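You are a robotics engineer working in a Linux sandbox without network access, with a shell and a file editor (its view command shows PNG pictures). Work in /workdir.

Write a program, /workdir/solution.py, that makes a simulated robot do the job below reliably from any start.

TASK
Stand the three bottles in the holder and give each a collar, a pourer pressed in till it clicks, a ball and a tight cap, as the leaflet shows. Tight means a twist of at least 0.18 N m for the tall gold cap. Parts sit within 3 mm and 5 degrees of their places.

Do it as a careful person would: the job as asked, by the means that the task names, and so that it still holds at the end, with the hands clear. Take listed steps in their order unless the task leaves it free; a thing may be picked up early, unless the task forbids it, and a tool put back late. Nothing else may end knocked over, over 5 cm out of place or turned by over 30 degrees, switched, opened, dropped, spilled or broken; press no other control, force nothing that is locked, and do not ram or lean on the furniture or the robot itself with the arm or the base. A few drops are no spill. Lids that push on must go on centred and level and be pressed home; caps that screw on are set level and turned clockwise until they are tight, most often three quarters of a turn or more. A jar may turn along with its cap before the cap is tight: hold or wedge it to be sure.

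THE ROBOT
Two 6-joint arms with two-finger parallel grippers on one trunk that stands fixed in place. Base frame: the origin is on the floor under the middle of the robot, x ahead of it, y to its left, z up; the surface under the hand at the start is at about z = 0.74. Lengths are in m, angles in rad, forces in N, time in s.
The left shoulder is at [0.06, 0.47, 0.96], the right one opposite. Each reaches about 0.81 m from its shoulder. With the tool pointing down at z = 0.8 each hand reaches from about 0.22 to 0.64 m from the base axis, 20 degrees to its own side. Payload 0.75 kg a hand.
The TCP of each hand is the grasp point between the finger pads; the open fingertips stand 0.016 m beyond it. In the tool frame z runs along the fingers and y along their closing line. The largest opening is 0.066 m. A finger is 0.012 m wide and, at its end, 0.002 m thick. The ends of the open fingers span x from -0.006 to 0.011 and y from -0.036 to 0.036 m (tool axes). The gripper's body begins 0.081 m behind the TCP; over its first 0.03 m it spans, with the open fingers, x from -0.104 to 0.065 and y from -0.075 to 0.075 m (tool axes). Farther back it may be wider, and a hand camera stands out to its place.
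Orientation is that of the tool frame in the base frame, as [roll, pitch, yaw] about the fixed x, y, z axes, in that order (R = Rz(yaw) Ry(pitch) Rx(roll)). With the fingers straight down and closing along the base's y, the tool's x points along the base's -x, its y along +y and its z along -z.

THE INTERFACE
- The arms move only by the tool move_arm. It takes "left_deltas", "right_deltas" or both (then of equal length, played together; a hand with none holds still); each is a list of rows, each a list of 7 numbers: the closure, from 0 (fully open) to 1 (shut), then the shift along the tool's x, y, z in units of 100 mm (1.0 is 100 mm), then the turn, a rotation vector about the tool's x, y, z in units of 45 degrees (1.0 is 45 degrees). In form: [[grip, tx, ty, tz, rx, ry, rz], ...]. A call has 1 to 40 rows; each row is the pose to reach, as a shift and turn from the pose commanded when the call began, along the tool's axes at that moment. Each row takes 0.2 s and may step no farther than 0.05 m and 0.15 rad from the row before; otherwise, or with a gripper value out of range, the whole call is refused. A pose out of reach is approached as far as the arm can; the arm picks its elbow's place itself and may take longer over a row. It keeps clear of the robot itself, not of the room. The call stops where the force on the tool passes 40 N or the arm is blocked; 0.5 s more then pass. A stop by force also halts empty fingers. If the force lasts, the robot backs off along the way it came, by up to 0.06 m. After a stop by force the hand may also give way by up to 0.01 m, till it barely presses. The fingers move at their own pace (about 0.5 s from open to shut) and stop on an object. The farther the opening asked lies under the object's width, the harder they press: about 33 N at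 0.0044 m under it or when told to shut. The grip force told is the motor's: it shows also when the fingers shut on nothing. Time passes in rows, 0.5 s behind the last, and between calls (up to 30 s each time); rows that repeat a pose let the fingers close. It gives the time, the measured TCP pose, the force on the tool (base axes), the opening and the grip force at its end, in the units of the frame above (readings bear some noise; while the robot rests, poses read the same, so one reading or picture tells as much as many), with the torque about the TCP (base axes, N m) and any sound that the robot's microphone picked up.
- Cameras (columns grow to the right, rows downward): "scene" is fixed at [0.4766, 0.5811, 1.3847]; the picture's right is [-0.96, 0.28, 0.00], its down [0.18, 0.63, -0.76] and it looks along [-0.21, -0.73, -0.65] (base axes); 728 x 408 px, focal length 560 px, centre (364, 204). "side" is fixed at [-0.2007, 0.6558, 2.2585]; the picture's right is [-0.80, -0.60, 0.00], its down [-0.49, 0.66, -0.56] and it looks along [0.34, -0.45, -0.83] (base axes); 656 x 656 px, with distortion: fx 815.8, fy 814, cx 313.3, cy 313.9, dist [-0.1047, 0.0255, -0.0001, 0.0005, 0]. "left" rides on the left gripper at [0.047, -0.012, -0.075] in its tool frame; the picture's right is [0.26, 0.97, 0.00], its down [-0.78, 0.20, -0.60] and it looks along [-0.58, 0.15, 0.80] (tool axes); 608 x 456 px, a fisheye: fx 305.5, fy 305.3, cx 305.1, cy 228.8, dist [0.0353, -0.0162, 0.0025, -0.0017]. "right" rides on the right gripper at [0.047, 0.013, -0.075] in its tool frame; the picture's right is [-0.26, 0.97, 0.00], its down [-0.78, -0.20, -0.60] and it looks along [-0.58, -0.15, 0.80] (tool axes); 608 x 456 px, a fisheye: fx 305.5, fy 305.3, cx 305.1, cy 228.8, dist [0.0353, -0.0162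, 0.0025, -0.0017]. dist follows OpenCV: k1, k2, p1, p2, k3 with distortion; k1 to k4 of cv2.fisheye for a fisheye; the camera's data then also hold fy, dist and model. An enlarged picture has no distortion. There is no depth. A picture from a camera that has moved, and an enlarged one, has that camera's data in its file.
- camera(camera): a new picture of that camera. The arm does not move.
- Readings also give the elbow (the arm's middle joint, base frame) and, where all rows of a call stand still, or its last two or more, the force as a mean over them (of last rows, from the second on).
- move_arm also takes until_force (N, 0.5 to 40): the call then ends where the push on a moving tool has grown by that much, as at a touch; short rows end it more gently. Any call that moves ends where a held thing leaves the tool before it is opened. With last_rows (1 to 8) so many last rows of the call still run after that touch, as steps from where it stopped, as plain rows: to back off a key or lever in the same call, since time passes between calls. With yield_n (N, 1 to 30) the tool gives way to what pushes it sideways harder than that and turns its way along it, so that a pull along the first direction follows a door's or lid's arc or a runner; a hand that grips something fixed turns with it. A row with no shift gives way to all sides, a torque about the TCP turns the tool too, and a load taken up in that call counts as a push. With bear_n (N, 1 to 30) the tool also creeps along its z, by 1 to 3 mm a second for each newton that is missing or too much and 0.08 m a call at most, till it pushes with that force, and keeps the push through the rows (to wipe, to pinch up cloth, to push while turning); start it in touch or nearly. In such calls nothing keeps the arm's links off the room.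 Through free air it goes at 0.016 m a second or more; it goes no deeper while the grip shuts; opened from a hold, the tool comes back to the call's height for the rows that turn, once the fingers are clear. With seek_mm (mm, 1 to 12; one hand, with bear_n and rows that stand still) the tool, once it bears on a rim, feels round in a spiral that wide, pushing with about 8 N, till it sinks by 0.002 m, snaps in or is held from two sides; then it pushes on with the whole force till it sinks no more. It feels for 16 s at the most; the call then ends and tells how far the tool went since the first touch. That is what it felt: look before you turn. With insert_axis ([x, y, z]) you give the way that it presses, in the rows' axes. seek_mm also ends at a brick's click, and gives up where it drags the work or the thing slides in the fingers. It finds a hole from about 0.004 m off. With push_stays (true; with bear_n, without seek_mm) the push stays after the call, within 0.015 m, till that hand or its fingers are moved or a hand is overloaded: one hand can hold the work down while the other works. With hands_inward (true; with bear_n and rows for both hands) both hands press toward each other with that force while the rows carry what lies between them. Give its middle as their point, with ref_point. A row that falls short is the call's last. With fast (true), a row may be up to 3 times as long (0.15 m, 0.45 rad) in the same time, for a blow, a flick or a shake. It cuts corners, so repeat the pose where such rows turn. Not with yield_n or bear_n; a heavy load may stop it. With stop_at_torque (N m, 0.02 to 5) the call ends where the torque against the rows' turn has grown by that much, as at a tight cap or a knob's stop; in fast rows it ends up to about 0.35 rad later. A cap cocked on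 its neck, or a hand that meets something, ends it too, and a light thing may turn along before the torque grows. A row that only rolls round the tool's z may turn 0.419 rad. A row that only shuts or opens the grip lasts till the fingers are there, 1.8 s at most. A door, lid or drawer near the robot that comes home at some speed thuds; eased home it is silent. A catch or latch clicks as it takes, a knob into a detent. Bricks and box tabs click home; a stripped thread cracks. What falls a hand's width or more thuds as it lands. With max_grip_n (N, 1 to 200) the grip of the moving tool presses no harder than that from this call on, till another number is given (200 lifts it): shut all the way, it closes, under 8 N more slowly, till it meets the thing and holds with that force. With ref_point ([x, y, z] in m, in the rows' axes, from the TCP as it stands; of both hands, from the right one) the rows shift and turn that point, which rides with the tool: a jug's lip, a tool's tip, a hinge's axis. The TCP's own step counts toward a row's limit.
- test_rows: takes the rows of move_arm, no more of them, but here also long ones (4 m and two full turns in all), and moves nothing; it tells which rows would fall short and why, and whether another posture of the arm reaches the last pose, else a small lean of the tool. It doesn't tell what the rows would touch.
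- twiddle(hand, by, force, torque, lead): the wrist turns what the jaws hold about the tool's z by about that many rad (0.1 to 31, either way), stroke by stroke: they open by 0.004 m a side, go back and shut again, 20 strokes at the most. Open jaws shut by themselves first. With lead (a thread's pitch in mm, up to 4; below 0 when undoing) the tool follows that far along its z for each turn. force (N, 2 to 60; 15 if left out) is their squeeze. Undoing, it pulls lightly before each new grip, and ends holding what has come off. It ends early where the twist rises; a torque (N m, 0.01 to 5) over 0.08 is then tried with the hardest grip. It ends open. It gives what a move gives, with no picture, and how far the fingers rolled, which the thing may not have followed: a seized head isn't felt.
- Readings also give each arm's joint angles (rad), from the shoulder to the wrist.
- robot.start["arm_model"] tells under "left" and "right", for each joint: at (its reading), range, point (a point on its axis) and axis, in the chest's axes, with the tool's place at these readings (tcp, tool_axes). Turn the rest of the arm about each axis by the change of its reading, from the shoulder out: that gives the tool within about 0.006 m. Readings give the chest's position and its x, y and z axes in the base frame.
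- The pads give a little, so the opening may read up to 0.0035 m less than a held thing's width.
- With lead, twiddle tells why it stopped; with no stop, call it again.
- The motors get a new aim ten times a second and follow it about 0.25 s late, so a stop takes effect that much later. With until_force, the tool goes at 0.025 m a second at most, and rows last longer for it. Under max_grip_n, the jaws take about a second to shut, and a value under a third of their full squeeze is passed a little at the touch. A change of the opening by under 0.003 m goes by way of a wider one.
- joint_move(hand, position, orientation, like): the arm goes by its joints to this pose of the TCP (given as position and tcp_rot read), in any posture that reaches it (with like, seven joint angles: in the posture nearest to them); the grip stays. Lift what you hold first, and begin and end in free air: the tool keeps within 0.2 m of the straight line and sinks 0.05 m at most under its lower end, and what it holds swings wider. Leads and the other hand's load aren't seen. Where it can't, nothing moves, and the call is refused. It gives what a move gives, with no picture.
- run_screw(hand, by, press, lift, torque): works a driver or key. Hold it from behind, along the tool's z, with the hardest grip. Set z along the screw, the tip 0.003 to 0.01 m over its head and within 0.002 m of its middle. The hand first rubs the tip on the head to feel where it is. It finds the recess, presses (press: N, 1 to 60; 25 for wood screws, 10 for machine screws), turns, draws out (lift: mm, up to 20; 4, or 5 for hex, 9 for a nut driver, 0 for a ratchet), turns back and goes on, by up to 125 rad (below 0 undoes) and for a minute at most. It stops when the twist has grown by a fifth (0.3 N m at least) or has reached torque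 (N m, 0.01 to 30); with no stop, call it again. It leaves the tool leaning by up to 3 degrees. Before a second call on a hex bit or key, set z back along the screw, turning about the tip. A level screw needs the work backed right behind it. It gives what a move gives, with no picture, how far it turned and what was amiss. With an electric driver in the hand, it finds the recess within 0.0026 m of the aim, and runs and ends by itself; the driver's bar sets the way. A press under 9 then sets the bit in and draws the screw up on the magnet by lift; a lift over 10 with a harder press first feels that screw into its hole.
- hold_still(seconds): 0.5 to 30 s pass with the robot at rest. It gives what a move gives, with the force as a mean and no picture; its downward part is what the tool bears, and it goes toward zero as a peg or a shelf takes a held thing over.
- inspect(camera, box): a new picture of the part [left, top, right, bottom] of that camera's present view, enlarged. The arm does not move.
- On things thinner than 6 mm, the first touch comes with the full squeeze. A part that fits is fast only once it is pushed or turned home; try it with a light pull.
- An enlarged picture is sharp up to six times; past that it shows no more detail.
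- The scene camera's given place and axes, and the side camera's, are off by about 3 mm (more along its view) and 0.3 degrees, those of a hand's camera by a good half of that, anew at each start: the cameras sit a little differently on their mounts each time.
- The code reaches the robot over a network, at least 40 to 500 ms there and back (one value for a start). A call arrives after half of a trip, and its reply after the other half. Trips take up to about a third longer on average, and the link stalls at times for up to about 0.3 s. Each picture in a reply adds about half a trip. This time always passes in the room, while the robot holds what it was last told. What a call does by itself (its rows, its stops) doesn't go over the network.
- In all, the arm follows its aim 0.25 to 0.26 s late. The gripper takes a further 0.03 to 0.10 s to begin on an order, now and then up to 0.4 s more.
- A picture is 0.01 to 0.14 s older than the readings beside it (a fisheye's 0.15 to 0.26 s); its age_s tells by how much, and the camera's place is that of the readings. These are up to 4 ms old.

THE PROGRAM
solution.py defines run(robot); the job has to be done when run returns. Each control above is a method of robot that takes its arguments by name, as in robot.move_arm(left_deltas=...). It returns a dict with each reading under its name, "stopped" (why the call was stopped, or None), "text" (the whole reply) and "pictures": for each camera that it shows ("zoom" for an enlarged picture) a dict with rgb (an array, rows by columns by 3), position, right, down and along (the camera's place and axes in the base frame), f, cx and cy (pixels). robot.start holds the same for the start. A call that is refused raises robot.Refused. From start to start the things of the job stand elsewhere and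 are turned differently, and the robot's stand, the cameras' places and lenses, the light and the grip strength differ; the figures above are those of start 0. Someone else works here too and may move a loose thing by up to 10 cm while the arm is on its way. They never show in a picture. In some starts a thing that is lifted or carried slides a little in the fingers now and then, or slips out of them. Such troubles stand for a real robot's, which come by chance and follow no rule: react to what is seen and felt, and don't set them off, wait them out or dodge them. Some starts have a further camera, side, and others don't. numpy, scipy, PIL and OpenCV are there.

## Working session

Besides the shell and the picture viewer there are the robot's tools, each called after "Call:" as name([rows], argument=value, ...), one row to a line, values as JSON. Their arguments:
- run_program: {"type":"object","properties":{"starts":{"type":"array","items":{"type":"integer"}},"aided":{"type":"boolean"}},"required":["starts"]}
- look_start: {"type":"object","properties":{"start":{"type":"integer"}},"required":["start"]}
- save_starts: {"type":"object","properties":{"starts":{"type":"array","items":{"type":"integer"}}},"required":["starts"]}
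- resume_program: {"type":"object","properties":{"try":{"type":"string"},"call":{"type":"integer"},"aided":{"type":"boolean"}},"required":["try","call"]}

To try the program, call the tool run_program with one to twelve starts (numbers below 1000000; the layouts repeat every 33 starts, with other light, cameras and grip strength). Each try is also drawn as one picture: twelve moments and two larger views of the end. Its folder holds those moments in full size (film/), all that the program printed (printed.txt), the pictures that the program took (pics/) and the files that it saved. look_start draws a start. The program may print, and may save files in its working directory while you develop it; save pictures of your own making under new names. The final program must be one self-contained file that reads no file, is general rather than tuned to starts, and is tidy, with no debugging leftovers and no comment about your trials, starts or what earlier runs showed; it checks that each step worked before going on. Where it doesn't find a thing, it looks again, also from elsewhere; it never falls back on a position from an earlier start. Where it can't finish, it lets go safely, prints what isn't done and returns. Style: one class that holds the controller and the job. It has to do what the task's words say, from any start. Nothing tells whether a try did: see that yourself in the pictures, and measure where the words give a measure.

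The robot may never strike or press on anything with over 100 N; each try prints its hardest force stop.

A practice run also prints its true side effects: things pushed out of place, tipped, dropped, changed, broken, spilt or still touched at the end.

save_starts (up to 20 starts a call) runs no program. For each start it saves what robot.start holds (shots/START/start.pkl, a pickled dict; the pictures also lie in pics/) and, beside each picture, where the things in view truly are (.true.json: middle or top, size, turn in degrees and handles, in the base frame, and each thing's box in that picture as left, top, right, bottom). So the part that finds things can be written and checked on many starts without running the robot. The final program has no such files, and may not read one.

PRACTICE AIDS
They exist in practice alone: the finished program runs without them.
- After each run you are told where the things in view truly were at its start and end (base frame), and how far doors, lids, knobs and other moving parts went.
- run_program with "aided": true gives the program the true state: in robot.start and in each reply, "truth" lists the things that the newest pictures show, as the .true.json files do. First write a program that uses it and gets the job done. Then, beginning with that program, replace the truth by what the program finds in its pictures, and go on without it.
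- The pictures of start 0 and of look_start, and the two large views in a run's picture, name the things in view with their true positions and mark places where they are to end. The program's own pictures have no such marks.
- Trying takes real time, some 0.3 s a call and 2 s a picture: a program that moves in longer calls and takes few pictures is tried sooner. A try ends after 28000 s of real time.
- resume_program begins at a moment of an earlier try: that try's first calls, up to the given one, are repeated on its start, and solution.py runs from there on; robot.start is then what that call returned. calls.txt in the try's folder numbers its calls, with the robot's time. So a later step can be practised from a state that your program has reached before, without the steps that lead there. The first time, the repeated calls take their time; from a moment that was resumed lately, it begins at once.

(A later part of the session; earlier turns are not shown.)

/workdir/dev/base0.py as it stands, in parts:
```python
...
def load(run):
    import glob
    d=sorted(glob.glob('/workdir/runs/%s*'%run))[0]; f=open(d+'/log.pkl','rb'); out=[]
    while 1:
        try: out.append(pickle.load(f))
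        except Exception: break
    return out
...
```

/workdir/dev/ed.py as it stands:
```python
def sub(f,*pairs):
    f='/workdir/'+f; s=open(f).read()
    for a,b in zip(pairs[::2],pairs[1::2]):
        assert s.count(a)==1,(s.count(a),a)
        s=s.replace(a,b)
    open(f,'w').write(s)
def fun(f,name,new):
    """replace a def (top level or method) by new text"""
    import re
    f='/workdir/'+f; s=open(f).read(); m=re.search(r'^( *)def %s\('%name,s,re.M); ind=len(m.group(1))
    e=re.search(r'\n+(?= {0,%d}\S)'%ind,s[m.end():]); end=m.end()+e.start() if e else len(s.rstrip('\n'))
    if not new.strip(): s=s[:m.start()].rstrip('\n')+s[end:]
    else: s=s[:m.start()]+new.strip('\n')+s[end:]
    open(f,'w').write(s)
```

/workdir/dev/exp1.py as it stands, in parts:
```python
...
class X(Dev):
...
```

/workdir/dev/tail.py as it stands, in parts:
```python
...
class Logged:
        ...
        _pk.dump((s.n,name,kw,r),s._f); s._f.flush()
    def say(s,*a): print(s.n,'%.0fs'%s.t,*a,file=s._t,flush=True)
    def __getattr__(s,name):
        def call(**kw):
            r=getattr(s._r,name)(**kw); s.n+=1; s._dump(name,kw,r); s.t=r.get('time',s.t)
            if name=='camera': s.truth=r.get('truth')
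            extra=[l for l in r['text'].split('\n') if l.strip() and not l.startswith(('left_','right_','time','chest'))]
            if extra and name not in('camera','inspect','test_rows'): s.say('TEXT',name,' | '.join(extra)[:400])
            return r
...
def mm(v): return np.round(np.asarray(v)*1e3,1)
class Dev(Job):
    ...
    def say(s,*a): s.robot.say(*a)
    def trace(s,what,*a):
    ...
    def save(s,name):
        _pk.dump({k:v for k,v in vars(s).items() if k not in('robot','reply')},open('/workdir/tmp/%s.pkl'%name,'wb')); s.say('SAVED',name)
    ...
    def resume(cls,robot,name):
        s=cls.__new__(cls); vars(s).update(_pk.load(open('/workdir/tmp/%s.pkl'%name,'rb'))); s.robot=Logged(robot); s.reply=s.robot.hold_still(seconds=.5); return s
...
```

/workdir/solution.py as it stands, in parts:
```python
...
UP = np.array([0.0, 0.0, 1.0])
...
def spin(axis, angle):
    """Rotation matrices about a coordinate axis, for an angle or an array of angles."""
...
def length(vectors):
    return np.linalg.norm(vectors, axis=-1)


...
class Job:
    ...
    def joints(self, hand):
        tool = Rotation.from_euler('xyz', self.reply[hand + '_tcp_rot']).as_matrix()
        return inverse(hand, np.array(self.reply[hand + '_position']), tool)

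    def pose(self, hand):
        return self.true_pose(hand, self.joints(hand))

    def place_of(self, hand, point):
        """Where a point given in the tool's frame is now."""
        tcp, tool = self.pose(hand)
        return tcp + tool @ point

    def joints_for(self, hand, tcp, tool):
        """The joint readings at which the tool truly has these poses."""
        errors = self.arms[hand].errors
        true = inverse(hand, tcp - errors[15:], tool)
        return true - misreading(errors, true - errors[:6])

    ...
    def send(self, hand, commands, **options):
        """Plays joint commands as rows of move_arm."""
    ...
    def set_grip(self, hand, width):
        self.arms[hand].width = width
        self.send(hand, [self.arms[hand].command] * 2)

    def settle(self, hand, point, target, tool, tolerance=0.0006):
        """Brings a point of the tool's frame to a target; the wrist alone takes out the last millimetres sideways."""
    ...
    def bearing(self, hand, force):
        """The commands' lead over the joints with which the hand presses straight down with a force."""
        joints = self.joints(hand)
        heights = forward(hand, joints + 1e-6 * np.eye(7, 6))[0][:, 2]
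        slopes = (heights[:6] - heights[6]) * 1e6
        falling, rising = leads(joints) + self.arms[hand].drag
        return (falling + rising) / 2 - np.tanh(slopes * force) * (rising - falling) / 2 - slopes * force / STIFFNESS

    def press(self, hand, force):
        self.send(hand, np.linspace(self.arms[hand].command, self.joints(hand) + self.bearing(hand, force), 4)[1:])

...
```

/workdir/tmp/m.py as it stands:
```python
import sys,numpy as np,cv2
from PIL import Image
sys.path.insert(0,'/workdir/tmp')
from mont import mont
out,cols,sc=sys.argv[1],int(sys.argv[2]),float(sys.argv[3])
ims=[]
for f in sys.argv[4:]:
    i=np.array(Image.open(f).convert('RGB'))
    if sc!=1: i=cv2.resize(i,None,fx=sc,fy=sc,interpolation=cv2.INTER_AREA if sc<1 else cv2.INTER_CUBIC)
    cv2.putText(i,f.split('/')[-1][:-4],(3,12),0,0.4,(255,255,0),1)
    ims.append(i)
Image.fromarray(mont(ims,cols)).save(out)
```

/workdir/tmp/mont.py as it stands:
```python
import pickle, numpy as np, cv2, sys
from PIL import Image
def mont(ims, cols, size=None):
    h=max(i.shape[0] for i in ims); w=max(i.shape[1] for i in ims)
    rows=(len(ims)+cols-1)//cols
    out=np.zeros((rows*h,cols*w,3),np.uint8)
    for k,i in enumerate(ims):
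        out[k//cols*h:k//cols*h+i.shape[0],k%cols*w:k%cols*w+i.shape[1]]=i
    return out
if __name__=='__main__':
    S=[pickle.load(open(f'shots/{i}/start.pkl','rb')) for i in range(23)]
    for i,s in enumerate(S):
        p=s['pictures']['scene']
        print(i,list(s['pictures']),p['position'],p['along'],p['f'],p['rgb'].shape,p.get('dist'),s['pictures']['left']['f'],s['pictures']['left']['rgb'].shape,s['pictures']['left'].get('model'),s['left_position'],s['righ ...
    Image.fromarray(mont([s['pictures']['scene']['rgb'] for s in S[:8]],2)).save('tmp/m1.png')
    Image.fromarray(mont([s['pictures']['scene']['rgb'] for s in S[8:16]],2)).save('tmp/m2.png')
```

```bash
cd /workdir
grep -v follow runs/011_start0/trace.txt | sed -n '29,$p' | sed 's/  */ /g' | cut -c1-250 | grep -v 'grasp cost'
```

```text
20 45s cap [ 0.265 -0.346 0.74 ] 3
20 45s pourer [ 0.528 -0.315 0.74 ] 3
20 45s pourer [ 0.411 -0.251 0.74 ] 4
20 45s ball [ 0.439 -0.192 0.74 ] 3
20 45s ring [ 0.362 -0.14 0.746] 4
20 45s bottle [0.511 0.175 0.74 ] 3
20 45s pourer [ 0.259 -0.142 0.74 ] 3
20 45s ball [0.518 0.041 0.74 ] 3
20 45s ball [ 0.556 -0.104 0.74 ] 2
20 45s cap [ 0.568 -0.412 0.74 ] 2
20 45s route right [0.238 0.022 0.924] cost 0.57 h 1.072 via [0. 0.] gap 18 slack 0.02 dips 0 19 rows 0.0s
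21 61s TEXT move_arm right joints allow a turn about the tool's z of: [3.316, -2.618]
22 61s spot bottle [0.238 0.018 0.74 ] d [ 1.9 -0.1 -0.3] score 0.68 share 1.00 col 0.54
23 63s TEXT move_arm right joints allow a turn about the tool's z of: [3.316, -2.618]
23 63s settle [-0.1 -1.2 -4.7]
24 64s TEXT move_arm right joints allow a turn about the tool's z of: [3.316, -2.618]
24 64s settle [ 0.1 -0.1 -1.3]
25 65s TEXT move_arm right joints allow a turn about the tool's z of: [3.316, -2.618]
25 65s grip 0.0259 33.1
26 67s TEXT move_arm right joints allow a turn about the tool's z of: [3.316, -2.618]
26 67s route right [ 0.438 -0.164 0.933] cost 0.27 h 0.945 via [0. 0.] gap 20 slack 0.37 dips 0 9 rows 0.0s
27 70s TEXT move_arm right joints allow a turn about the tool's z of: [3.491, -2.443]
28 70s held bottle mid [ 3.9 -0.3 13.3] axis [ 0.006 0. -1. ] score 0.61 share 0.78
28 70s spot ring [ 0.362 -0.14 0.746] d [ 0.6 -0.6 0.5] score 0.76 share 1.00 col 0.95
28 70s route right [ 0.363 -0.137 0.92 ] cost 0.08 h 0.934 via [0. 0.] gap 6 slack 0.73 dips 0 3 rows 0.0s
29 72s TEXT move_arm right joints allow a turn about the tool's z of: [3.491, -2.618]
29 72s settle [1.9 3.8 6. ]
30 73s TEXT move_arm right joints allow a turn about the tool's z of: [3.491, -2.618]
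30 73s settle [2.4 1.6 4. ]
31 74s TEXT move_arm right joints allow a turn about the tool's z of: [3.491, -2.618]
31 74s settle [2.2 1.1 3.4]
32 75s TEXT move_arm right joints allow a turn about the tool's z of: [3.491, -2.618]
32 75s settle [2.2 1.2 3. ]
33 76s TEXT move_arm right joints allow a turn about the tool's z of: [3.491, -2.618]
33 76s settle [1.8 0.6 2.7]
34 77s TEXT move_arm right joints allow a turn about the tool's z of: [3.491, -2.618]
34 77s settle [2.5 1.6 1.7]
35 78s TEXT move_arm right joints allow a turn about the tool's z of: [3.491, -2.618]
36 78s TRUE [('bottle', [0.36, -0.143, 0.85], -128.0, 0, [0.775, 0.925])]
37 79s TEXT move_arm right joints allow a turn about the tool's z of: [3.491, -2.618]
37 79s lower [-1.1 0.2 -4.9] left 23.9
38 80s TEXT move_arm right joints allow a turn about the tool's z of: [3.491, -2.618]
38 80s lower [ -1. 0.4 -10.5] left 18.3
39 81s TEXT move_arm right joints allow a turn about the tool's z of: [3.491, -2.618]
39 81s lower [ -0.7 0.6 -17.3] left 11.6
40 82s TEXT move_arm right joints allow a turn about the tool's z of: [3.491, -2.618]
40 82s lower [ -0.6 0.5 -23.1] left 5.7
41 83s TEXT move_arm right joints allow a turn about the tool's z of: [3.491, -2.618]
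41 83s lower [ 0. 1. -26.8] left 2.0
42 84s TEXT move_arm right joints allow a turn about the tool's z of: [3.491, -2.618]
42 84s lower [ 0.2 1.1 -27.4] left 1.4
43 85s TEXT move_arm right joints allow a turn about the tool's z of: [3.491, -2.618]
43 85s lower [ -0.4 0.3 -28.4] left 0.4
44 86s TEXT move_arm right joints allow a turn about the tool's z of: [3.491, -2.618]
45 87s TEXT move_arm right joints allow a turn about the tool's z of: [3.491, -2.618]
46 89s TEXT move_arm right joints allow a turn about the tool's z of: [3.491, -2.618]
47 89s spot bottle [ 0.362 -0.141 0.746] d [ 0.4 -0.3 -0.9] score 0.63 share 1.00 col 0.59
48 89s TRUE [('bottle', [0.36, -0.143, 0.821], -128.0, 0, [0.746, 0.896])]
48 89s route right [ 0.456 -0.403 0.787] cost 0.28 h 0.949 via [0. 0.] gap 18 slack 0.47 dips 0 14 rows 0.0s
49 93s TEXT move_arm right joints allow a turn about the tool's z of: [3.316, -2.618]
50 93s spot collar [ 0.452 -0.405 0.74 ] d [ 0.4 -0.2 0.7] score 0.71 share 1.00 col 0.58
51 95s TEXT move_arm right joints allow a turn about the tool's z of: [3.316, -2.618]
51 95s settle [-0.6 -0.7 -4.7]
52 96s TEXT move_arm right joints allow a turn about the tool's z of: [3.316, -2.618]
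52 96s settle [-0.2 0.2 -1. ]
53 98s TEXT move_arm right joints allow a turn about the tool's z of: [3.316, -2.618]
53 98s grip 0.0388 32.8
54 99s TEXT move_arm right joints allow a turn about the tool's z of: [3.316, -2.618]
54 99s route right [ 0.377 -0.099 0.935] cost 0.32 h 0.948 via [0. 0.] gap 20 slack 0.49 dips 0 15 rows 0.0s
55 103s TEXT move_arm right joints allow a turn about the tool's z of: [3.316, -2.618]
56 103s held collar mid [ 4.5 -0.3 12.1] axis [ 0. 0.002 -1. ] score 0.70 share 0.89
56 103s spot bottle [ 0.362 -0.141 0.746] d [-0.7 -1.5 -1.2] score 0.75 share 0.93 col 0.64
56 103s route right [ 0.362 -0.137 0.921] cost 0.04 h 0.933 via [0. 0.] gap 5 slack 0.72 dips 0 3 rows 0.0s
57 105s TEXT move_arm right joints allow a turn about the tool's z of: [3.491, -2.618]
57 105s settle [-0.6 -0.6 1.6]
58 106s TEXT move_arm right joints allow a turn about the tool's z of: [3.491, -2.618]
58 106s settle [-2.1 -2.3 -3.8]
59 107s TEXT move_arm right joints allow a turn about the tool's z of: [3.491, -2.618]
59 107s settle [-0.7 -1.4 -0.7]
60 108s TEXT move_arm right joints allow a turn about the tool's z of: [3.491, -2.618]
60 108s settle [ 1.4 -0.3 -0.5]
61 109s TEXT move_arm right joints allow a turn about the tool's z of: [3.316, -2.618]
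61 109s settle [ 0.6 0.1 -0.9]
62 109s TRUE [('bottle', [0.36, -0.143, 0.821], -128.0, 0, [0.746, 0.896]), ('collar', [0.358, -0.143, 0.907], 66.0, 1, [0.9, 0.914])]
63 110s TEXT move_arm right joints allow a turn about the tool's z of: [3.316, -2.618]
63 110s lower [ 0.6 -0.7 -8. ] left 27.8
64 111s TEXT move_arm right joints allow a turn about the tool's z of: [3.491, -2.618]
64 111s lower [ 0.9 -0.1 -14.6] left 21.3
65 112s TEXT move_arm right joints allow a turn about the tool's z of: [3.491, -2.618]
65 112s lower [ 0.6 -0.4 -21.3] left 14.6
66 113s TEXT move_arm right joints allow a turn about the tool's z of: [3.491, -2.618]
66 113s lower [ 1.1 0.3 -27.4] left 8.5
67 114s TEXT move_arm right joints allow a turn about the tool's z of: [3.491, -2.618]
67 114s lower [ 0.4 -0.5 -32.4] left 3.4
68 115s TEXT move_arm right joints allow a turn about the tool's z of: [3.491, -2.618]
68 115s lower [ 0.7 -0.5 -33.9] left 1.9
69 116s TEXT move_arm right joints allow a turn about the tool's z of: [3.491, -2.618]
69 116s lower [ 0.5 1. -33.6] left 2.2
70 117s TEXT move_arm right joints allow a turn about the tool's z of: [3.491, -2.618]
70 117s lower [ 1.1 0.6 -34.5] left 1.3
71 118s TEXT move_arm right joints allow a turn about the tool's z of: [3.491, -2.618]
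71 118s lower [ 1. 0.6 -34.5] left 1.3
72 119s TEXT move_arm right joints allow a turn about the tool's z of: [3.491, -2.618]
72 119s lower [ 0.7 0.6 -34.5] left 1.3
73 121s TEXT move_arm right joints allow a turn about the tool's z of: [3.491, -2.618]
74 122s TEXT move_arm right joints allow a turn about the tool's z of: [3.491, -2.618]
75 124s TEXT move_arm right joints allow a turn about the tool's z of: [3.491, -2.618]
76 124s spot collar [ 0.361 -0.141 0.865] d [0.4 1. 0.9] score 0.46 share 1.00 col 0.31
77 124s TRUE [('bottle', [0.359, -0.142, 0.821], -127.0, 0, [0.746, 0.896]), ('collar', [0.359, -0.142, 0.872], 66.0, 0, [0.866, 0.879])]
77 124s route right [ 0.412 -0.247 0.801] cost 0.12 h 0.943 via [0. 0.] gap 18 slack 0.54 dips 0 9 rows 0.0s
78 127s TEXT move_arm right joints allow a turn about the tool's z of: [3.665, -2.269]
79 127s spot pourer [ 0.411 -0.251 0.74 ] d [ 1. -0.6 0.8] score 0.73 share 1.00 col 0.98
80 129s TEXT move_arm right joints allow a turn about the tool's z of: [3.665, -2.269]
80 129s settle [-0.3 -0.8 -3. ]
81 130s TEXT move_arm right joints allow a turn about the tool's z of: [3.665, -2.269]
81 130s settle [0.3 0.3 0.6]
82 131s TEXT move_arm right joints allow a turn about the tool's z of: [3.665, -2.269]
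82 131s grip 0.0238 33.2
83 132s TEXT move_arm right joints allow a turn about the tool's z of: [3.665, -2.269]
83 132s route right [ 0.362 -0.116 0.949] cost 0.14 h 0.961 via [0. 0.] gap 20 slack 0.59 dips 0 11 rows 0.0s
84 136s TEXT move_arm right joints allow a turn about the tool's z of: [3.665, -2.269]
85 136s held pourer mid [ 4.9 -0.4 10.4] axis [-0.002 -0.007 -1. ] score 0.52 share 0.82
85 136s spot bottle [ 0.362 -0.141 0.746] d [-0.7 0.2 -2.4] score 0.62 share 1.00 col 0.42
85 136s route right [ 0.36 -0.135 0.933] cost 0.02 h 0.950 via [0. 0.] gap 5 slack 0.73 dips 0 3 rows 0.0s
86 137s TEXT move_arm right joints allow a turn about the tool's z of: [3.84, -2.269]
86 137s settle [-0.8 0.2 -2.7]
87 138s TEXT move_arm right joints allow a turn about the tool's z of: [3.84, -2.269]
87 138s settle [-0.2 0.5 -0.8]
88 138s TRUE [('bottle', [0.359, -0.142, 0.821], -127.0, 0, [0.746, 0.896]), ('collar', [0.359, -0.142, 0.872], 66.0, 0, [0.866, 0.879]), ('pourer', [0.359, -0.142, 0.913], 15.0, 0, [0.9, 0.927])]
89 139s TEXT move_arm right joints allow a turn about the tool's z of: [3.84, -2.269]
89 139s lower [-0.9 -1. -6.1] left 11.7
90 140s TEXT move_arm right joints allow a turn about the tool's z of: [3.84, -2.269]
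90 140s lower [ -0.9 -0.8 -12.3] left 5.5
91 141s TEXT move_arm right joints allow a turn about the tool's z of: [3.84, -2.269] | heard: snap
91 141s lower [ 0.2 -0.5 -16.2] left 1.6
92 142s TEXT move_arm right joints allow a turn about the tool's z of: [3.84, -2.269]
92 142s lower [ 1. 0.3 -16.5] left 1.4
93 143s TEXT move_arm right joints allow a turn about the tool's z of: [3.665, -2.269]
93 143s lower [ 1.3 0.8 -16.8] left 1.0
93 143s SAVED pourer
94 144s TEXT move_arm right joints allow a turn about the tool's z of: [3.84, -2.269]
94 144s press 8 [ 1.8 0.4 138.8] [5.2, 3.1, 15.4]
95 146s TEXT move_arm right joints allow a turn about the tool's z of: [3.84, -2.269]
95 146s press 12 [ 1.4 0. 138.8] [10.0, 12.8, 21.2]
96 147s TEXT move_arm right joints allow a turn about the tool's z of: [3.84, -2.269]
96 147s press 16 [ 0.4 -0.8 138.5] [8.2, 9.5, 23.2]
97 148s TEXT move_arm right joints allow a turn about the tool's z of: [3.84, -2.269]
97 148s press 20 [ -0.9 -2. 138.4] [6.4, 6.4, 25.5]
98 149s TEXT move_arm right joints allow a turn about the tool's z of: [3.84, -2.269]
98 149s press 24 [ -1.5 -2.6 138.4] [15.2, 15.8, 33.2]
99 150s TEXT move_arm right joints allow a turn about the tool's z of: [3.84, -2.269]
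100 152s TEXT move_arm right joints allow a turn about the tool's z of: [3.84, -2.269]
101 154s TEXT move_arm right joints allow a turn about the tool's z of: [3.84, -2.269]
102 154s spot pourer [ 0.361 -0.14 0.883] d [1.7 0.1 1.9] score 0.70 share 1.00 col 1.00
103 154s TRUE [('bottle', [0.36, -0.142, 0.821], -127.0, 0, [0.746, 0.896]), ('collar', [0.361, -0.141, 0.872], 66.0, 0, [0.866, 0.879]), ('pourer', [0.36, -0.142, 0.898], 15.0, 0, [0.884, 0.911])]
103 154s route right [ 0.435 -0.193 0.787] cost 0.09 h 0.973 via [0. 0.] gap 8 slack 0.24 dips 0 21 rows 0.0s
104 159s TEXT move_arm right joints allow a turn about the tool's z of: [5.76, -0.349]
105 159s spot ball [ 0.439 -0.192 0.74 ] d [ 0.4 -0.3 1.2] score 0.68 share 1.00 col 1.00
106 161s TEXT move_arm right joints allow a turn about the tool's z of: [5.76, -0.349]
106 161s settle [-2.7 -2.1 -7.1]
107 162s TEXT move_arm right joints allow a turn about the tool's z of: [5.76, -0.349]
107 162s settle [-1.6 -1.3 -2.2]
108 163s TEXT move_arm right joints allow a turn about the tool's z of: [5.76, -0.349]
108 163s settle [-0.6 -0.7 -1.8]
109 164s TEXT move_arm right joints allow a turn about the tool's z of: [5.76, -0.349]
109 164s settle [-0.1 -0.3 -0.9]
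110 165s TEXT move_arm right joints allow a turn about the tool's z of: [5.76, -0.349]
110 165s grip 0.0112 33.0
111 166s TEXT move_arm right joints allow a turn about the tool's z of: [5.76, -0.349]
111 166s route right [ 0.339 -0.148 0.95 ] cost 0.10 h 0.962 via [0. 0.] gap 9 slack 0.24 dips 0 11 rows 0.0s
112 170s TEXT move_arm right joints allow a turn about the tool's z of: [5.585, -0.349]
113 170s held ball mid [ 3.8 -0.2 13.4] axis [ 0. 0.001 -1. ] score 0.52 share 0.50
113 170s spot pourer [ 0.361 -0.14 0.883] d [1.6 0.4 2. ] score 0.69 share 1.00 col 0.71
113 170s route right [ 0.359 -0.141 0.938] cost 0.02 h 0.950 via [0. 0.] gap 8 slack 0.26 dips 0 3 rows 0.0s
114 171s TEXT move_arm right joints allow a turn about the tool's z of: [5.76, -0.349]
114 171s settle [ 2.2 -1.2 -0.1]
115 172s TEXT move_arm right joints allow a turn about the tool's z of: [5.585, -0.349]
115 172s settle [-1.6 1.7 1.2]
116 173s TEXT move_arm right joints allow a turn about the tool's z of: [5.585, -0.349]
116 173s settle [-0.1 0.4 2.6]
117 174s TEXT move_arm right joints allow a turn about the tool's z of: [5.76, -0.349]
117 174s settle [-0.3 0.7 -1.6]
118 175s TEXT move_arm right joints allow a turn about the tool's z of: [5.585, -0.349]
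118 175s settle [-0.7 -0.6 2. ]
119 176s TEXT move_arm right joints allow a turn about the tool's z of: [5.76, -0.349]
119 176s settle [-1.3 -1.4 -2.6]
120 177s TEXT move_arm right joints allow a turn about the tool's z of: [5.76, -0.349]
121 177s TRUE [('ball', [0.362, -0.141, 0.922], -153.0, 1, [0.915, 0.929]), ('bottle', [0.36, -0.142, 0.821], -127.0, 0, [0.746, 0.896]), ('collar', [0.361, -0.141, 0.872], 66.0, 0, [0.866, 0.879]), ('pourer', [0.36, -0.142, 0.898], 15.0, 0, [0.884, 
122 178s TEXT move_arm right joints allow a turn about the tool's z of: [5.76, -0.349]
122 178s lower [ 0.1 0. -2.8] left -0.3
123 180s TEXT move_arm right joints allow a turn about the tool's z of: [5.76, -0.349]
124 181s TEXT move_arm right joints allow a turn about the tool's z of: [5.76, -0.349]
125 183s TEXT move_arm right joints allow a turn about the tool's z of: [5.76, -0.349]
126 183s spot ball [ 0.363 -0.14 0.899] d [-1. -0.8 0.5] score 0.56 share 1.00 col 0.98
127 183s TRUE [('ball', [0.36, -0.142, 0.906], -159.0, 61, [0.896, 0.915]), ('bottle', [0.36, -0.142, 0.821], -127.0, 0, [0.746, 0.896]), ('collar', [0.361, -0.141, 0.872], 66.0, 0, [0.866, 0.879]), ('pourer', [0.36, -0.142, 0.898], 15.0, 0, [0.884, 
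127 183s route right [ 0.419 -0.302 0.813] cost 0.17 h 0.989 via [0. 0.] gap 18 slack 0.28 dips 0 10 rows 0.0s
128 186s TEXT move_arm right joints allow a turn about the tool's z of: [5.585, -0.524]
129 186s spot cap [ 0.422 -0.303 0.74 ] d [0.6 0.4 0.9] score 0.69 share 1.00 col 0.88
130 188s TEXT move_arm right joints allow a turn about the tool's z of: [5.585, -0.524]
130 188s settle [-0.7 0.2 -2.1]
131 189s TEXT move_arm right joints allow a turn about the tool's z of: [5.585, -0.349]
131 189s settle [0.6 1.2 0.4]
132 190s TEXT move_arm right joints allow a turn about the tool's z of: [5.585, -0.349]
132 190s settle [0.9 0.8 1.2]
133 191s TEXT move_arm right joints allow a turn about the tool's z of: [5.585, -0.349]
133 191s settle [0.5 0.7 1.4]
134 192s TEXT move_arm right joints allow a turn about the tool's z of: [5.585, -0.349]
134 192s grip 0.0329 32.7
135 194s TEXT move_arm right joints allow a turn about the tool's z of: [5.585, -0.349]
135 194s route right [ 0.335 -0.125 0.963] cost 0.20 h 0.975 via [0. 0.] gap 19 slack 0.38 dips 0 13 rows 0.0s
136 197s TEXT move_arm right joints allow a turn about the tool's z of: [5.411, -0.524]
137 197s held cap mid [ 4.6 -0.2 9.4] axis [-0.005 0. -1. ] score 0.84 share 0.63
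137 197s spot pourer [ 0.361 -0.14 0.883] d [1.6 0.3 1.8] score 0.76 share 1.00 col 0.57
137 197s route right [ 0.359 -0.141 0.947] cost 0.03 h 0.960 via [0. 0.] gap 8 slack 0.43 dips 0 3 rows 0.0s
138 199s TEXT move_arm right joints allow a turn about the tool's z of: [5.585, -0.524]
138 199s settle [ 1.4 -1.2 -0.2]
139 200s TEXT move_arm right joints allow a turn about the tool's z of: [5.411, -0.524]
139 200s settle [-0.9 1.2 0.4]
140 201s TEXT move_arm right joints allow a turn about the tool's z of: [5.585, -0.524]
140 201s settle [-0.7 1.1 0.6]
141 202s TEXT move_arm right joints allow a turn about the tool's z of: [5.585, -0.524]
141 202s settle [ 0.1 -0. 2.1]
142 203s TEXT move_arm right joints allow a turn about the tool's z of: [5.585, -0.524]
142 203s settle [ 0.3 0.1 -0.8]
143 203s TRUE [('ball', [0.36, -0.142, 0.906], -159.0, 61, [0.896, 0.915]), ('bottle', [0.36, -0.142, 0.821], -127.0, 0, [0.746, 0.896]), ('collar', [0.361, -0.141, 0.872], 66.0, 0, [0.866, 0.879]), ('cap', [0.361, -0.142, 0.936], -67.0, 0, [0.916, 0
144 204s TEXT move_arm right joints allow a turn about the tool's z of: [5.585, -0.524]
144 204s lower [-0.8 -1.1 -6.7] left 30.1
145 205s TEXT move_arm right joints allow a turn about the tool's z of: [5.585, -0.524]
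145 205s lower [ -0.2 -0.5 -13.6] left 23.1
146 206s TEXT move_arm right joints allow a turn about the tool's z of: [5.585, -0.524]
146 206s lower [ 0.9 0.5 -19.5] left 17.3
147 207s TEXT move_arm right joints allow a turn about the tool's z of: [5.585, -0.524]
147 207s lower [ 0.2 -0.1 -25.7] left 11.1
148 208s TEXT move_arm right joints allow a turn about the tool's z of: [5.585, -0.524]
148 208s lower [ 0.8 0.4 -29.7] left 7.1
149 209s TEXT move_arm right joints allow a turn about the tool's z of: [5.585, -0.524]
149 209s lower [ 1.2 0.9 -30. ] left 6.8
150 210s TEXT move_arm right joints allow a turn about the tool's z of: [5.585, -0.524]
150 210s lower [ 1. 0.7 -30. ] left 6.8
151 210s TRUE [('ball', [0.362, -0.14, 0.906], -134.0, 75, [0.897, 0.915]), ('bottle', [0.361, -0.141, 0.821], -127.0, 0, [0.746, 0.897]), ('collar', [0.361, -0.141, 0.873], 66.0, 0, [0.866, 0.879]), ('cap', [0.362, -0.141, 0.906], -67.0, 0, [0.886, 
151 210s SAVED cap
```

```bash
cd /workdir; sed -i "s/('left_','right_','time','chest')/('left_','right_','time','chest','left joints','right joints')/; s/print(s.n,'%.0fs'%s.t,/print(s.n,'%.0f\/%.0f'%(s.t,_tm.time()-s.t0),/; s/s.t=0$/s.t=0; s.t0=_tm.time()/" dev/tail.py; for d in runs/010_start*; do echo $d $(stat -c '%w %y' $d/log.pkl | awk '{print substr($2,1,8),substr($5,1,8)}'); done; ls -l --time-style=+%T runs/011_start0/*.jpg | awk '{printf "%s %s; ",$6,substr($7,17,4)}'; python tmp/m.py tmp/m1.png 4 0.66 runs/011_start0/v{022,028,056,076,085,113,126,137}.jpg
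```

```text
runs/010_start0 01:11:22 01:12:37
runs/010_start10 01:10:38 01:12:05
runs/010_start12 01:10:36 01:12:11
runs/010_start2 01:10:37 01:12:04
runs/010_start3 01:10:34 01:11:58
runs/010_start6 01:11:17 01:12:39
01:22:27 v022; 01:22:45 v028; 01:23:24 v047; 01:23:31 v050; 01:23:49 v056; 01:24:29 v076; 01:24:36 v079; 01:24:52 v085; 01:25:33 v102; 01:25:41 v105; 01:25:58 v113; 01:26:20 v126; 01:26:26 v129; 01:26:46 v137; 
```

View /workdir/tmp/m1.png

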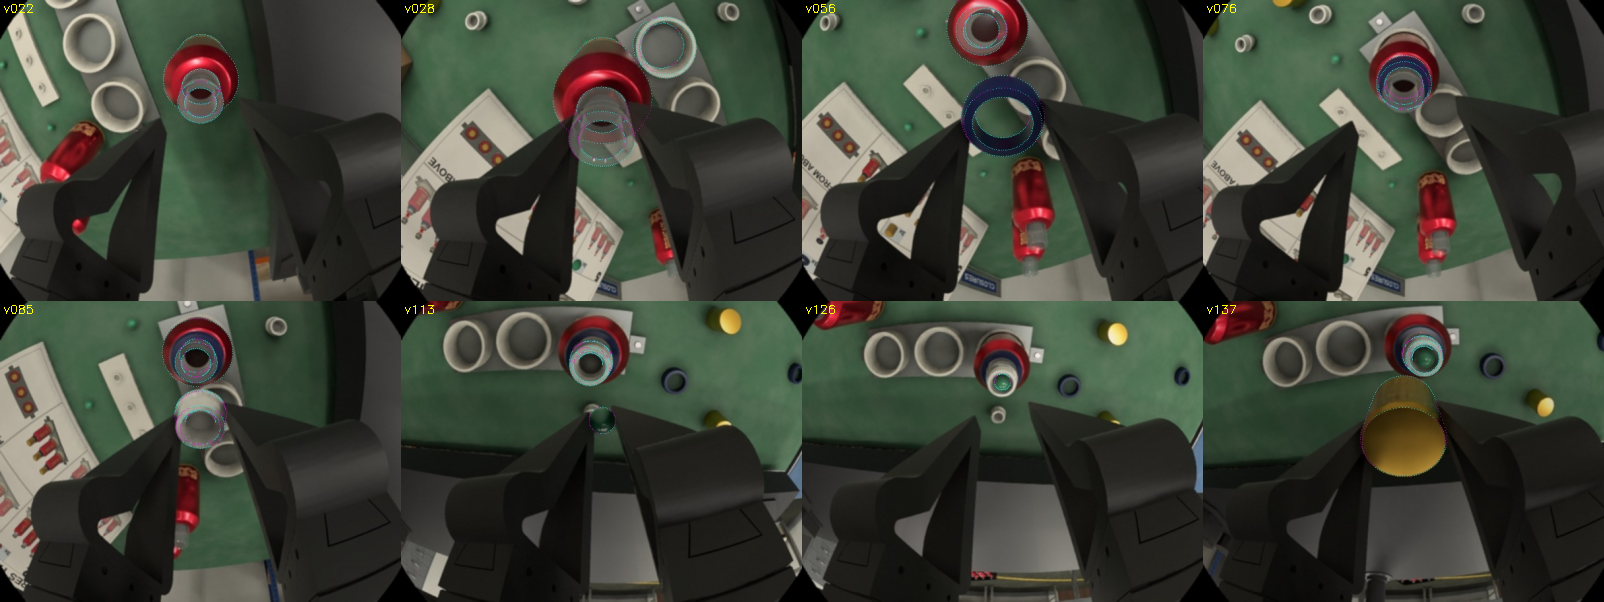

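```bash
cd /workdir; cat > dev/exp2.py <<'E'
def run(robot):
    s=X.resume(robot,'cap'); h='right'; arm=s.arms[h]; load=arm.load
    tcp,tool=s.pose(h); centre=tcp+tool@load.foot; q0=s.joints(h)[5]
    def tr():
        s.robot.camera(camera='scene'); return [(t['name'][-6:],t['yaw'],t['tilt'],t['centre'][2]) for t in s.robot.truth if t['name'][-3:] in('cap','tle') and length(np.array(t['centre'][:2])-s.base[:2])<.03]
    for a in [.4,.8,1.4,2,2.6,3.2,3.6,4,4.3,4.6,4.8,5,5.2,5.4]:
        R=spin(2,-a)@tool; centre[2]=s.place_of(h,load.foot)[2]
        s.send(h,[s.joints_for(h,centre-R@load.foot,R)+s.bearing(h,5)])
        s.say('turn',a,'got %.3f lag %.3f'%(s.joints(h)[5]-q0,arm.command[5]-s.joints(h)[5]),mm(s.place_of(h,load.foot)-s.base),s.reply[h+'_wrist_torque'][2],s.reply[h+'_contact_force'][2],tr())
        if arm.command[5]-s.joints(h)[5]>.012: break
    s.save('cap2')
E
cat src/*.py dev/tail.py dev/exp1.py dev/exp2.py > solution.py
```

```text
(no output)
```

Call:
resume_program(try="011_start0", call=151, aided=true)

```text
start 0: the program ran to its end; ended at 221 s after 13 calls; force stops 0; side effects: cl cap is still touched; picture: runs/012_start0/film.png
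truly, at the start (base frame, m): small red bottle middle [0.509, 0.172, 0.815], turned -25.0 degrees; neck collar middle [0.317, -0.258, 0.746], turned -42.0 degrees; valve ball middle [0.437, -0.194, 0.746], turned -162.0 degrees; small red bottle middle [0.238, 0.017, 0.815], turned -108.0 degrees; neck collar middle [0.39, -0.504, 0.746], turned -143.0 degrees; valve ball middle [0.515, 0.039, 0.746], turned 129.0 degrees; small red bottle middle [0.447, 0.079, 0.815], turned 71.0 degrees; neck collar middle [0.45, -0.406, 0.746], turned 27.0 degrees; valve ball middle [0.553, -0.107, 0.746], turned -100.0 degrees; pourer middle [0.257, -0.144, 0.753], turned 143.0 degrees; tall gold cap middle [0.565, -0.413, 0.759], turned 127.0 degrees; pourer middle [0.525, -0.317, 0.753], turned -3.0 degrees; tall gold cap middle [0.42, -0.304, 0.759], turned -87.0 degrees; pourer middle [0.409, -0.252, 0.753], turned -12.0 degrees; tall gold cap middle [0.263, -0.347, 0.759], turned 118.0 degrees; ball rest middle [0.485, -0.08, 0.744], turned -90.0 degrees
truly, at the end (base frame, m): small red bottle middle [0.509, 0.172, 0.815], turned -25.0 degrees; neck collar middle [0.317, -0.258, 0.746], turned -42.0 degrees; valve ball middle [0.361, -0.14, 0.906], turned -136.0 degrees; small red bottle middle [0.36, -0.141, 0.821], turned -128.0 degrees; neck collar middle [0.39, -0.504, 0.746], turned -143.0 degrees; valve ball middle [0.515, 0.039, 0.746], turned 129.0 degrees; small red bottle middle [0.447, 0.079, 0.815], turned 71.0 degrees; neck collar middle [0.361, -0.14, 0.873], turned 64.0 degrees; valve ball middle [0.553, -0.107, 0.746], turned -100.0 degrees; pourer middle [0.257, -0.144, 0.753], turned 143.0 degrees; tall gold cap middle [0.565, -0.413, 0.759],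 turned 127.0 degrees; pourer middle [0.525, -0.317, 0.753], turned -3.0 degrees; tall gold cap middle [0.361, -0.141, 0.905], turned 111.0 degrees; pourer middle [0.361, -0.141, 0.898], turned 14.0 degrees; tall gold cap middle [0.263, -0.347, 0.759], turned 118.0 degrees; ball rest middle [0.485, -0.08, 0.744], turned -90.0 degrees
```

```bash
cd /workdir; cat $(ls -d runs/* | tail -1)/trace.txt
```

```text
3 212/7 turn 0.4 got 0.398 lag 0.006 [ -0.1  -0.  140.7] 0.04 5.8 [('bottle', -127.0, 0, 0.821), ('ld cap', -89.0, 0, 0.906)]
5 214/12 turn 0.8 got 0.802 lag 0.007 [ -0.1  -0.4 140.3] 0.03 7.7 [('bottle', -127.0, 0, 0.821), ('ld cap', -112.0, 0, 0.906)]
7 216/18 turn 1.4 got 1.402 lag 0.009 [ -0.1   0.1 140.3] 0.07 8.5 [('bottle', -127.0, 0, 0.821), ('ld cap', -146.0, 0, 0.905)]
9 217/24 turn 2 got 1.999 lag 0.009 [ -0.6  -0.8 139.7] 0.09 6.9 [('bottle', -128.0, 0, 0.821), ('ld cap', 180.0, 0, 0.905)]
11 219/29 turn 2.6 got 2.598 lag 0.003 [ -0.9  -0.6 139.5] 0.02 5.6 [('bottle', -128.0, 0, 0.821), ('ld cap', 145.0, 0, 0.905)]
13 221/35 turn 3.2 got 3.180 lag 0.012 [ -0.9   0.2 139.3] 0.13 9.8 [('bottle', -128.0, 0, 0.821), ('ld cap', 111.0, 0, 0.905)]
13 221/35 SAVED cap2
```

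```bash
cd /workdir; cat > dev/exp2.py <<'E'
def run(robot):
    s=X.resume(robot,'cap'); h='right'; arm=s.arms[h]; load=arm.load
    def tr():
        s.robot.camera(camera='scene'); return [(t['name'][-6:],t['yaw'],t['tilt'],t['centre'][2]) for t in s.robot.truth if t['name'][-3:] in('cap','tle') and length(np.array(t['centre'][:2])-s.base[:2])<.03]
    tcp,tool=s.pose(h); centre=tcp+tool@load.foot; q0=s.joints(h)[5]; last=0
    def turn(a,f):
        nonlocal last
        centre[2]=s.place_of(h,load.foot)[2]; b=s.bearing(h,f); Rs=spin(2,-np.linspace(last,a,int(abs(a-last)/.14)+2)[1:])@tool; last=a
        s.send(h,s.joints_for(h,centre-Rs@load.foot,Rs)+b)
        s.say('turn',a,f,'got %.3f lag %.3f'%(s.joints(h)[5]-q0,arm.command[5]-s.joints(h)[5]),mm(s.place_of(h,load.foot)-s.base),s.reply[h+'_wrist_torque'][2],s.reply[h+'_contact_force'][2],tr())
    for a in [3.2,4,4.6,5,5.4]: turn(a,5)
    s.press(h,0); s.set_grip(h,.048); turn(0,0); s.set_grip(h,0)
    for a,f in [(.5,5),(1,5),(1.5,5),(2,5),(2.5,5),(2.7,10),(2.9,15),(3.1,20),(3.3,25)]: turn(a,f)
E
cat src/*.py dev/tail.py dev/exp1.py dev/exp2.py > solution.py
```

```text
(no output)
```

Call:
resume_program(try="011_start0", call=151, aided=true)

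```text
start 0: the program ran to its end; ended at 248 s after 34 calls; force stops 0; side effects: cl cap is still touched; cl collar is still touched; picture: runs/013_start0/film.png
truly, at the start (base frame, m): small red bottle middle [0.509, 0.172, 0.815], turned -25.0 degrees; neck collar middle [0.317, -0.258, 0.746], turned -42.0 degrees; valve ball middle [0.437, -0.194, 0.746], turned -162.0 degrees; small red bottle middle [0.238, 0.017, 0.815], turned -108.0 degrees; neck collar middle [0.39, -0.504, 0.746], turned -143.0 degrees; valve ball middle [0.515, 0.039, 0.746], turned 129.0 degrees; small red bottle middle [0.447, 0.079, 0.815], turned 71.0 degrees; neck collar middle [0.45, -0.406, 0.746], turned 27.0 degrees; valve ball middle [0.553, -0.107, 0.746], turned -100.0 degrees; pourer middle [0.257, -0.144, 0.753], turned 143.0 degrees; tall gold cap middle [0.565, -0.413, 0.759], turned 127.0 degrees; pourer middle [0.525, -0.317, 0.753], turned -3.0 degrees; tall gold cap middle [0.42, -0.304, 0.759], turned -87.0 degrees; pourer middle [0.409, -0.252, 0.753], turned -12.0 degrees; tall gold cap middle [0.263, -0.347, 0.759], turned 118.0 degrees; ball rest middle [0.485, -0.08, 0.744], turned -90.0 degrees
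truly, at the end (base frame, m): small red bottle middle [0.509, 0.172, 0.815], turned -25.0 degrees; neck collar middle [0.317, -0.258, 0.746], turned -42.0 degrees; small red bottle middle [0.36, -0.141, 0.821], turned -131.0 degrees; neck collar middle [0.39, -0.504, 0.746], turned -143.0 degrees; valve ball middle [0.515, 0.039, 0.746], turned 129.0 degrees; small red bottle middle [0.447, 0.079, 0.815], turned 71.0 degrees; neck collar middle [0.36, -0.141, 0.872], turned 63.0 degrees; valve ball middle [0.553, -0.107, 0.746], turned -100.0 degrees; pourer middle [0.257, -0.144, 0.753], turned 143.0 degrees; tall gold cap middle [0.565, -0.413, 0.759], turned 127.0 degrees; pourer middle [0.525, -0.317, 0.753], turned -3.0 degrees; tall gold cap middle [0.36, -0.141, 0.902], turned 166.0 degrees; tall gold cap middle [0.263, -0.347, 0.759], turned 118.0 degrees; ball rest middle [0.485, -0.08, 0.744], turned -90.0 degrees; leaflet middle [0.697, -0.035, 0.873], turned -94.0 degrees
```

```bash
cd /workdir; cat $(ls -d runs/* | tail -1)/trace.txt
```

```text
3 216/18 turn 3.2 5 got 3.180 lag 0.012 [ -1.   -0.1 139.4] 0.09 8.6 [('bottle', -129.0, 1, 0.821), ('ld cap', 111.0, 1, 0.905)]
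5 218/24 turn 4 5 got 3.972 lag 0.010 [  0.4   1.2 138.9] 0.08 18.0 [('bottle', -130.0, 1, 0.821), ('ld cap', 65.0, 1, 0.904)]
7 220/30 turn 4.6 5 got 4.574 lag 0.006 [  0.6   1.8 138.9] 0.08 17.8 [('bottle', -130.0, 1, 0.821), ('ld cap', 31.0, 1, 0.904)]
9 222/35 turn 5 5 got 4.976 lag 0.006 [  1.3   1.6 138.4] 0.08 16.6 [('bottle', -130.0, 1, 0.821), ('ld cap', 8.0, 1, 0.904)]
11 223/39 turn 5.4 5 got 5.377 lag 0.009 [  1.3   1.4 138.3] 0.07 16.8 [('bottle', -130.0, 1, 0.821), ('ld cap', -15.0, 1, 0.904)]
15 234/58 turn 0 0 got 0.007 lag -0.008 [  1.3   1.6 132.3] 0.01 -4.5 [('bottle', -130.0, 0, 0.821), ('ld cap', -15.0, 0, 0.903)]
18 237/66 turn 0.5 5 got 0.497 lag 0.009 [  1.6  -1.6 132.1] 0.02 12.8 [('bottle', -131.0, 0, 0.821), ('ld cap', -43.0, 0, 0.903)]
20 239/70 turn 1 5 got 1.003 lag 0.007 [  0.9  -2.4 132.2] 0.1 9.8 [('bottle', -131.0, 0, 0.821), ('ld cap', -72.0, 0, 0.903)]
22 240/75 turn 1.5 5 got 1.496 lag 0.015 [  0.4  -2.6 131.8] 0.08 9.3 [('bottle', -131.0, 0, 0.821), ('ld cap', -100.0, 0, 0.903)]
24 242/79 turn 2 5 got 2.000 lag 0.008 [ -1.1  -2.2 131.5] 0.03 7.7 [('bottle', -131.0, 1, 0.821), ('ld cap', -129.0, 1, 0.903)]
26 244/84 turn 2.5 5 got 2.495 lag 0.008 [ -0.6  -0.1 131.6] 0.08 8.6 [('bottle', -130.0, 2, 0.822), ('ld cap', -157.0, 2, 0.903)]
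28 245/88 turn 2.7 10 got 2.690 lag 0.010 [ -0.9   0.6 131.5] 0.1 16.4 [('bottle', -131.0, 2, 0.822), ('ld cap', -168.0, 2, 0.903)]
30 246/92 turn 2.9 15 got 2.892 lag 0.005 [ -2.1  -0.1 128.3] 0.01 17.9 [('bottle', -130.0, 1, 0.821), ('ld cap', -172.0, 1, 0.902)]
32 247/96 turn 3.1 20 got 3.082 lag 0.012 [ -2.6  -0.4 127.5] 0.09 27.6 [('bottle', -130.0, 0, 0.821), ('ld cap', 177.0, 0, 0.902)]
34 248/100 turn 3.3 25 got 3.285 lag 0.005 [ -3.8  -0.6 124.5] 0.1 27.8 [('bottle', -131.0, 0, 0.821), ('ld cap', 166.0, 0, 0.902)]
```

```bash
cd /workdir; cat > dev/exp2.py <<'E'
def run(robot):
    s=X.resume(robot,'cap'); h='right'; arm=s.arms[h]; load=arm.load
    def tr():
        s.robot.camera(camera='scene'); return [(t['name'][-6:],t['yaw'],t['tilt'],t['centre'][2]) for t in s.robot.truth if t['name'][-3:] in('cap','tle') and length(np.array(t['centre'][:2])-s.base[:2])<.03]
    tcp,tool=s.pose(h); centre=tcp+tool@load.foot; q0=s.joints(h)[5]; last=0
    def turn(a,f,look=True):
        nonlocal last
        b=arm.command-s.joints(h) if f is None else s.bearing(h,f); centre[2]=s.place_of(h,load.foot)[2]; b[5]=0
        Rs=spin(2,-np.linspace(last,a,int(abs(a-last)/.14)+2)[1:])@tool; last=a
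        s.send(h,s.joints_for(h,centre-Rs@load.foot,Rs)+b)
        s.say('turn',a,f,'got %.3f lag %.3f'%(s.joints(h)[5]-q0,arm.command[5]-s.joints(h)[5]),mm(s.place_of(h,load.foot)-s.base),s.reply[h+'_wrist_torque'][2],s.reply[h+'_contact_force'][2],look and tr())
    def back():
        nonlocal last
        s.press(h,0); s.set_grip(h,.052); c=arm.command.copy(); c[5]-=last; s.send(h,np.linspace(arm.command,c,40)[1:]); last=0; s.settle(h,load.foot,s.base+.139*UP,tool); s.set_grip(h,0)
    turn(5.4,3); back(); turn(3.2,3)
    for a in (3.8,4.4,5,5.4): turn(a,3)
    back()
    for a,f in [(.7,3),(1.4,3),(2.1,3),(2.8,3),(3.1,8),(3.4,12)]: turn(a,f)
    r=s.robot.twiddle(hand=h,by=4,force=15,torque=.25,lead=3); s.say(r['right_wrist_torque'],r['right_gripper_width'],tr())
E
cat src/*.py dev/tail.py dev/exp1.py dev/exp2.py > solution.py; sed -i "s/\[:400\]/[:700]/" solution.py
```

```text
(no output)
```

Call:
resume_program(try="011_start0", call=151, aided=true)

```text
start 0: the program ran to its end; ended at 339 s after 46 calls; force stops 0; side effects: none; picture: runs/014_start0/film.png
truly, at the start (base frame, m): small red bottle middle [0.509, 0.172, 0.815], turned -25.0 degrees; neck collar middle [0.317, -0.258, 0.746], turned -42.0 degrees; valve ball middle [0.437, -0.194, 0.746], turned -162.0 degrees; small red bottle middle [0.238, 0.017, 0.815], turned -108.0 degrees; neck collar middle [0.39, -0.504, 0.746], turned -143.0 degrees; valve ball middle [0.515, 0.039, 0.746], turned 129.0 degrees; small red bottle middle [0.447, 0.079, 0.815], turned 71.0 degrees; neck collar middle [0.45, -0.406, 0.746], turned 27.0 degrees; valve ball middle [0.553, -0.107, 0.746], turned -100.0 degrees; pourer middle [0.257, -0.144, 0.753], turned 143.0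 degrees; tall gold cap middle [0.565, -0.413, 0.759], turned 127.0 degrees; pourer middle [0.525, -0.317, 0.753], turned -3.0 degrees; tall gold cap middle [0.42, -0.304, 0.759], turned -87.0 degrees; pourer middle [0.409, -0.252, 0.753], turned -12.0 degrees; tall gold cap middle [0.263, -0.347, 0.759], turned 118.0 degrees; ball rest middle [0.485, -0.08, 0.744], turned -90.0 degrees
truly, at the end (base frame, m): small red bottle middle [0.509, 0.172, 0.815], turned -25.0 degrees; neck collar middle [0.317, -0.258, 0.746], turned -42.0 degrees; small red bottle middle [0.36, -0.142, 0.821], turned 107.0 degrees; neck collar middle [0.39, -0.504, 0.746], turned -143.0 degrees; valve ball middle [0.515, 0.039, 0.746], turned 129.0 degrees; small red bottle middle [0.447, 0.079, 0.815], turned 71.0 degrees; neck collar middle [0.36, -0.141, 0.872], turned -59.0 degrees; valve ball middle [0.553, -0.107, 0.746], turned -100.0 degrees; pourer middle [0.257, -0.144, 0.753], turned 143.0 degrees; tall gold cap middle [0.565, -0.413, 0.759], turned 127.0 degrees; pourer middle [0.525, -0.317, 0.753], turned -3.0 degrees; tall gold cap middle [0.36, -0.142, 0.899], turned 62.0 degrees; tall gold cap middle [0.263, -0.347, 0.759], turned 118.0 degrees; ball rest middle [0.485, -0.08, 0.744], turned -90.0 degrees; leaflet middle [0.697, -0.035, 0.873], turned -94.0 degrees
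```

```bash
cd /workdir; grep -v -e follow -e settle $(ls -d runs/* | tail -1)/trace.txt
```

```text
3 220/19 turn 5.4 3 got 5.374 lag 0.013 [  1.5   1.  138.6] 0.1 9.4 [('bottle', -136.0, 1, 0.821), ('ld cap', -15.0, 1, 0.904)]
14 242/53 turn 3.2 3 got 3.189 lag 0.004 [ -2.9   0.1 138.1] 0.05 2.2 [('bottle', -148.0, 0, 0.821), ('ld cap', 163.0, 0, 0.902)]
16 244/58 turn 3.8 3 got 3.769 lag 0.017 [ -1.2   1.6 137.8] 0.08 9.7 [('bottle', -148.0, 1, 0.821), ('ld cap', 129.0, 1, 0.902)]
18 246/64 turn 4.4 3 got 4.376 lag 0.006 [ -0.4   2.9 137.1] 0.01 12.4 [('bottle', -148.0, 1, 0.821), ('ld cap', 94.0, 1, 0.902)]
20 248/69 turn 5 3 got 4.968 lag 0.015 [  1.1   3.4 137. ] 0.09 10.7 [('bottle', -148.0, 1, 0.821), ('ld cap', 60.0, 1, 0.902)]
22 249/73 turn 5.4 3 got 5.373 lag 0.014 [  0.8   2.5 136.4] 0.04 11.6 [('bottle', -148.0, 0, 0.821), ('ld cap', 38.0, 0, 0.901)]
34 269/103 turn 0.7 3 got 0.703 lag 0.007 [  0.8  -2.  141.5] 0.04 2.6 [('bottle', -157.0, 0, 0.821), ('ld cap', -3.0, 0, 0.901)]
36 271/109 turn 1.4 3 got 1.403 lag 0.010 [  0.2  -2.1 141.2] 0.0 5.9 [('bottle', -159.0, 0, 0.821), ('ld cap', -43.0, 0, 0.901)]
38 273/115 turn 2.1 3 got 2.092 lag 0.017 [ -1.  -2. 141.] 0.07 8.1 [('bottle', -159.0, 1, 0.821), ('ld cap', -83.0, 1, 0.9)]
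40 274/119 turn 2.8 3 got 2.788 lag 0.011 [ -1.9  -0.5 140.7] 0.11 6.7 [('bottle', -159.0, 1, 0.821), ('ld cap', -123.0, 1, 0.9)]
42 276/124 turn 3.1 8 got 3.086 lag 0.009 [ -1.8   0.3 140.6] 0.07 19.8 [('bottle', -159.0, 1, 0.821), ('ld cap', -141.0, 1, 0.9)]
44 277/130 turn 3.4 12 got 3.384 lag 0.007 [ -2.3   1.2 140.4] 0.06 18.5 [('bottle', -159.0, 1, 0.821), ('ld cap', -158.0, 1, 0.9)]
45 339/223 TEXT twiddle fingers rolled: 2.566 | strokes: 5
46 339/225 [-0.27, 0.19, 0.04] 0.0658 [('bottle', 107.0, 0, 0.821), ('ld cap', 62.0, 0, 0.899)]
```

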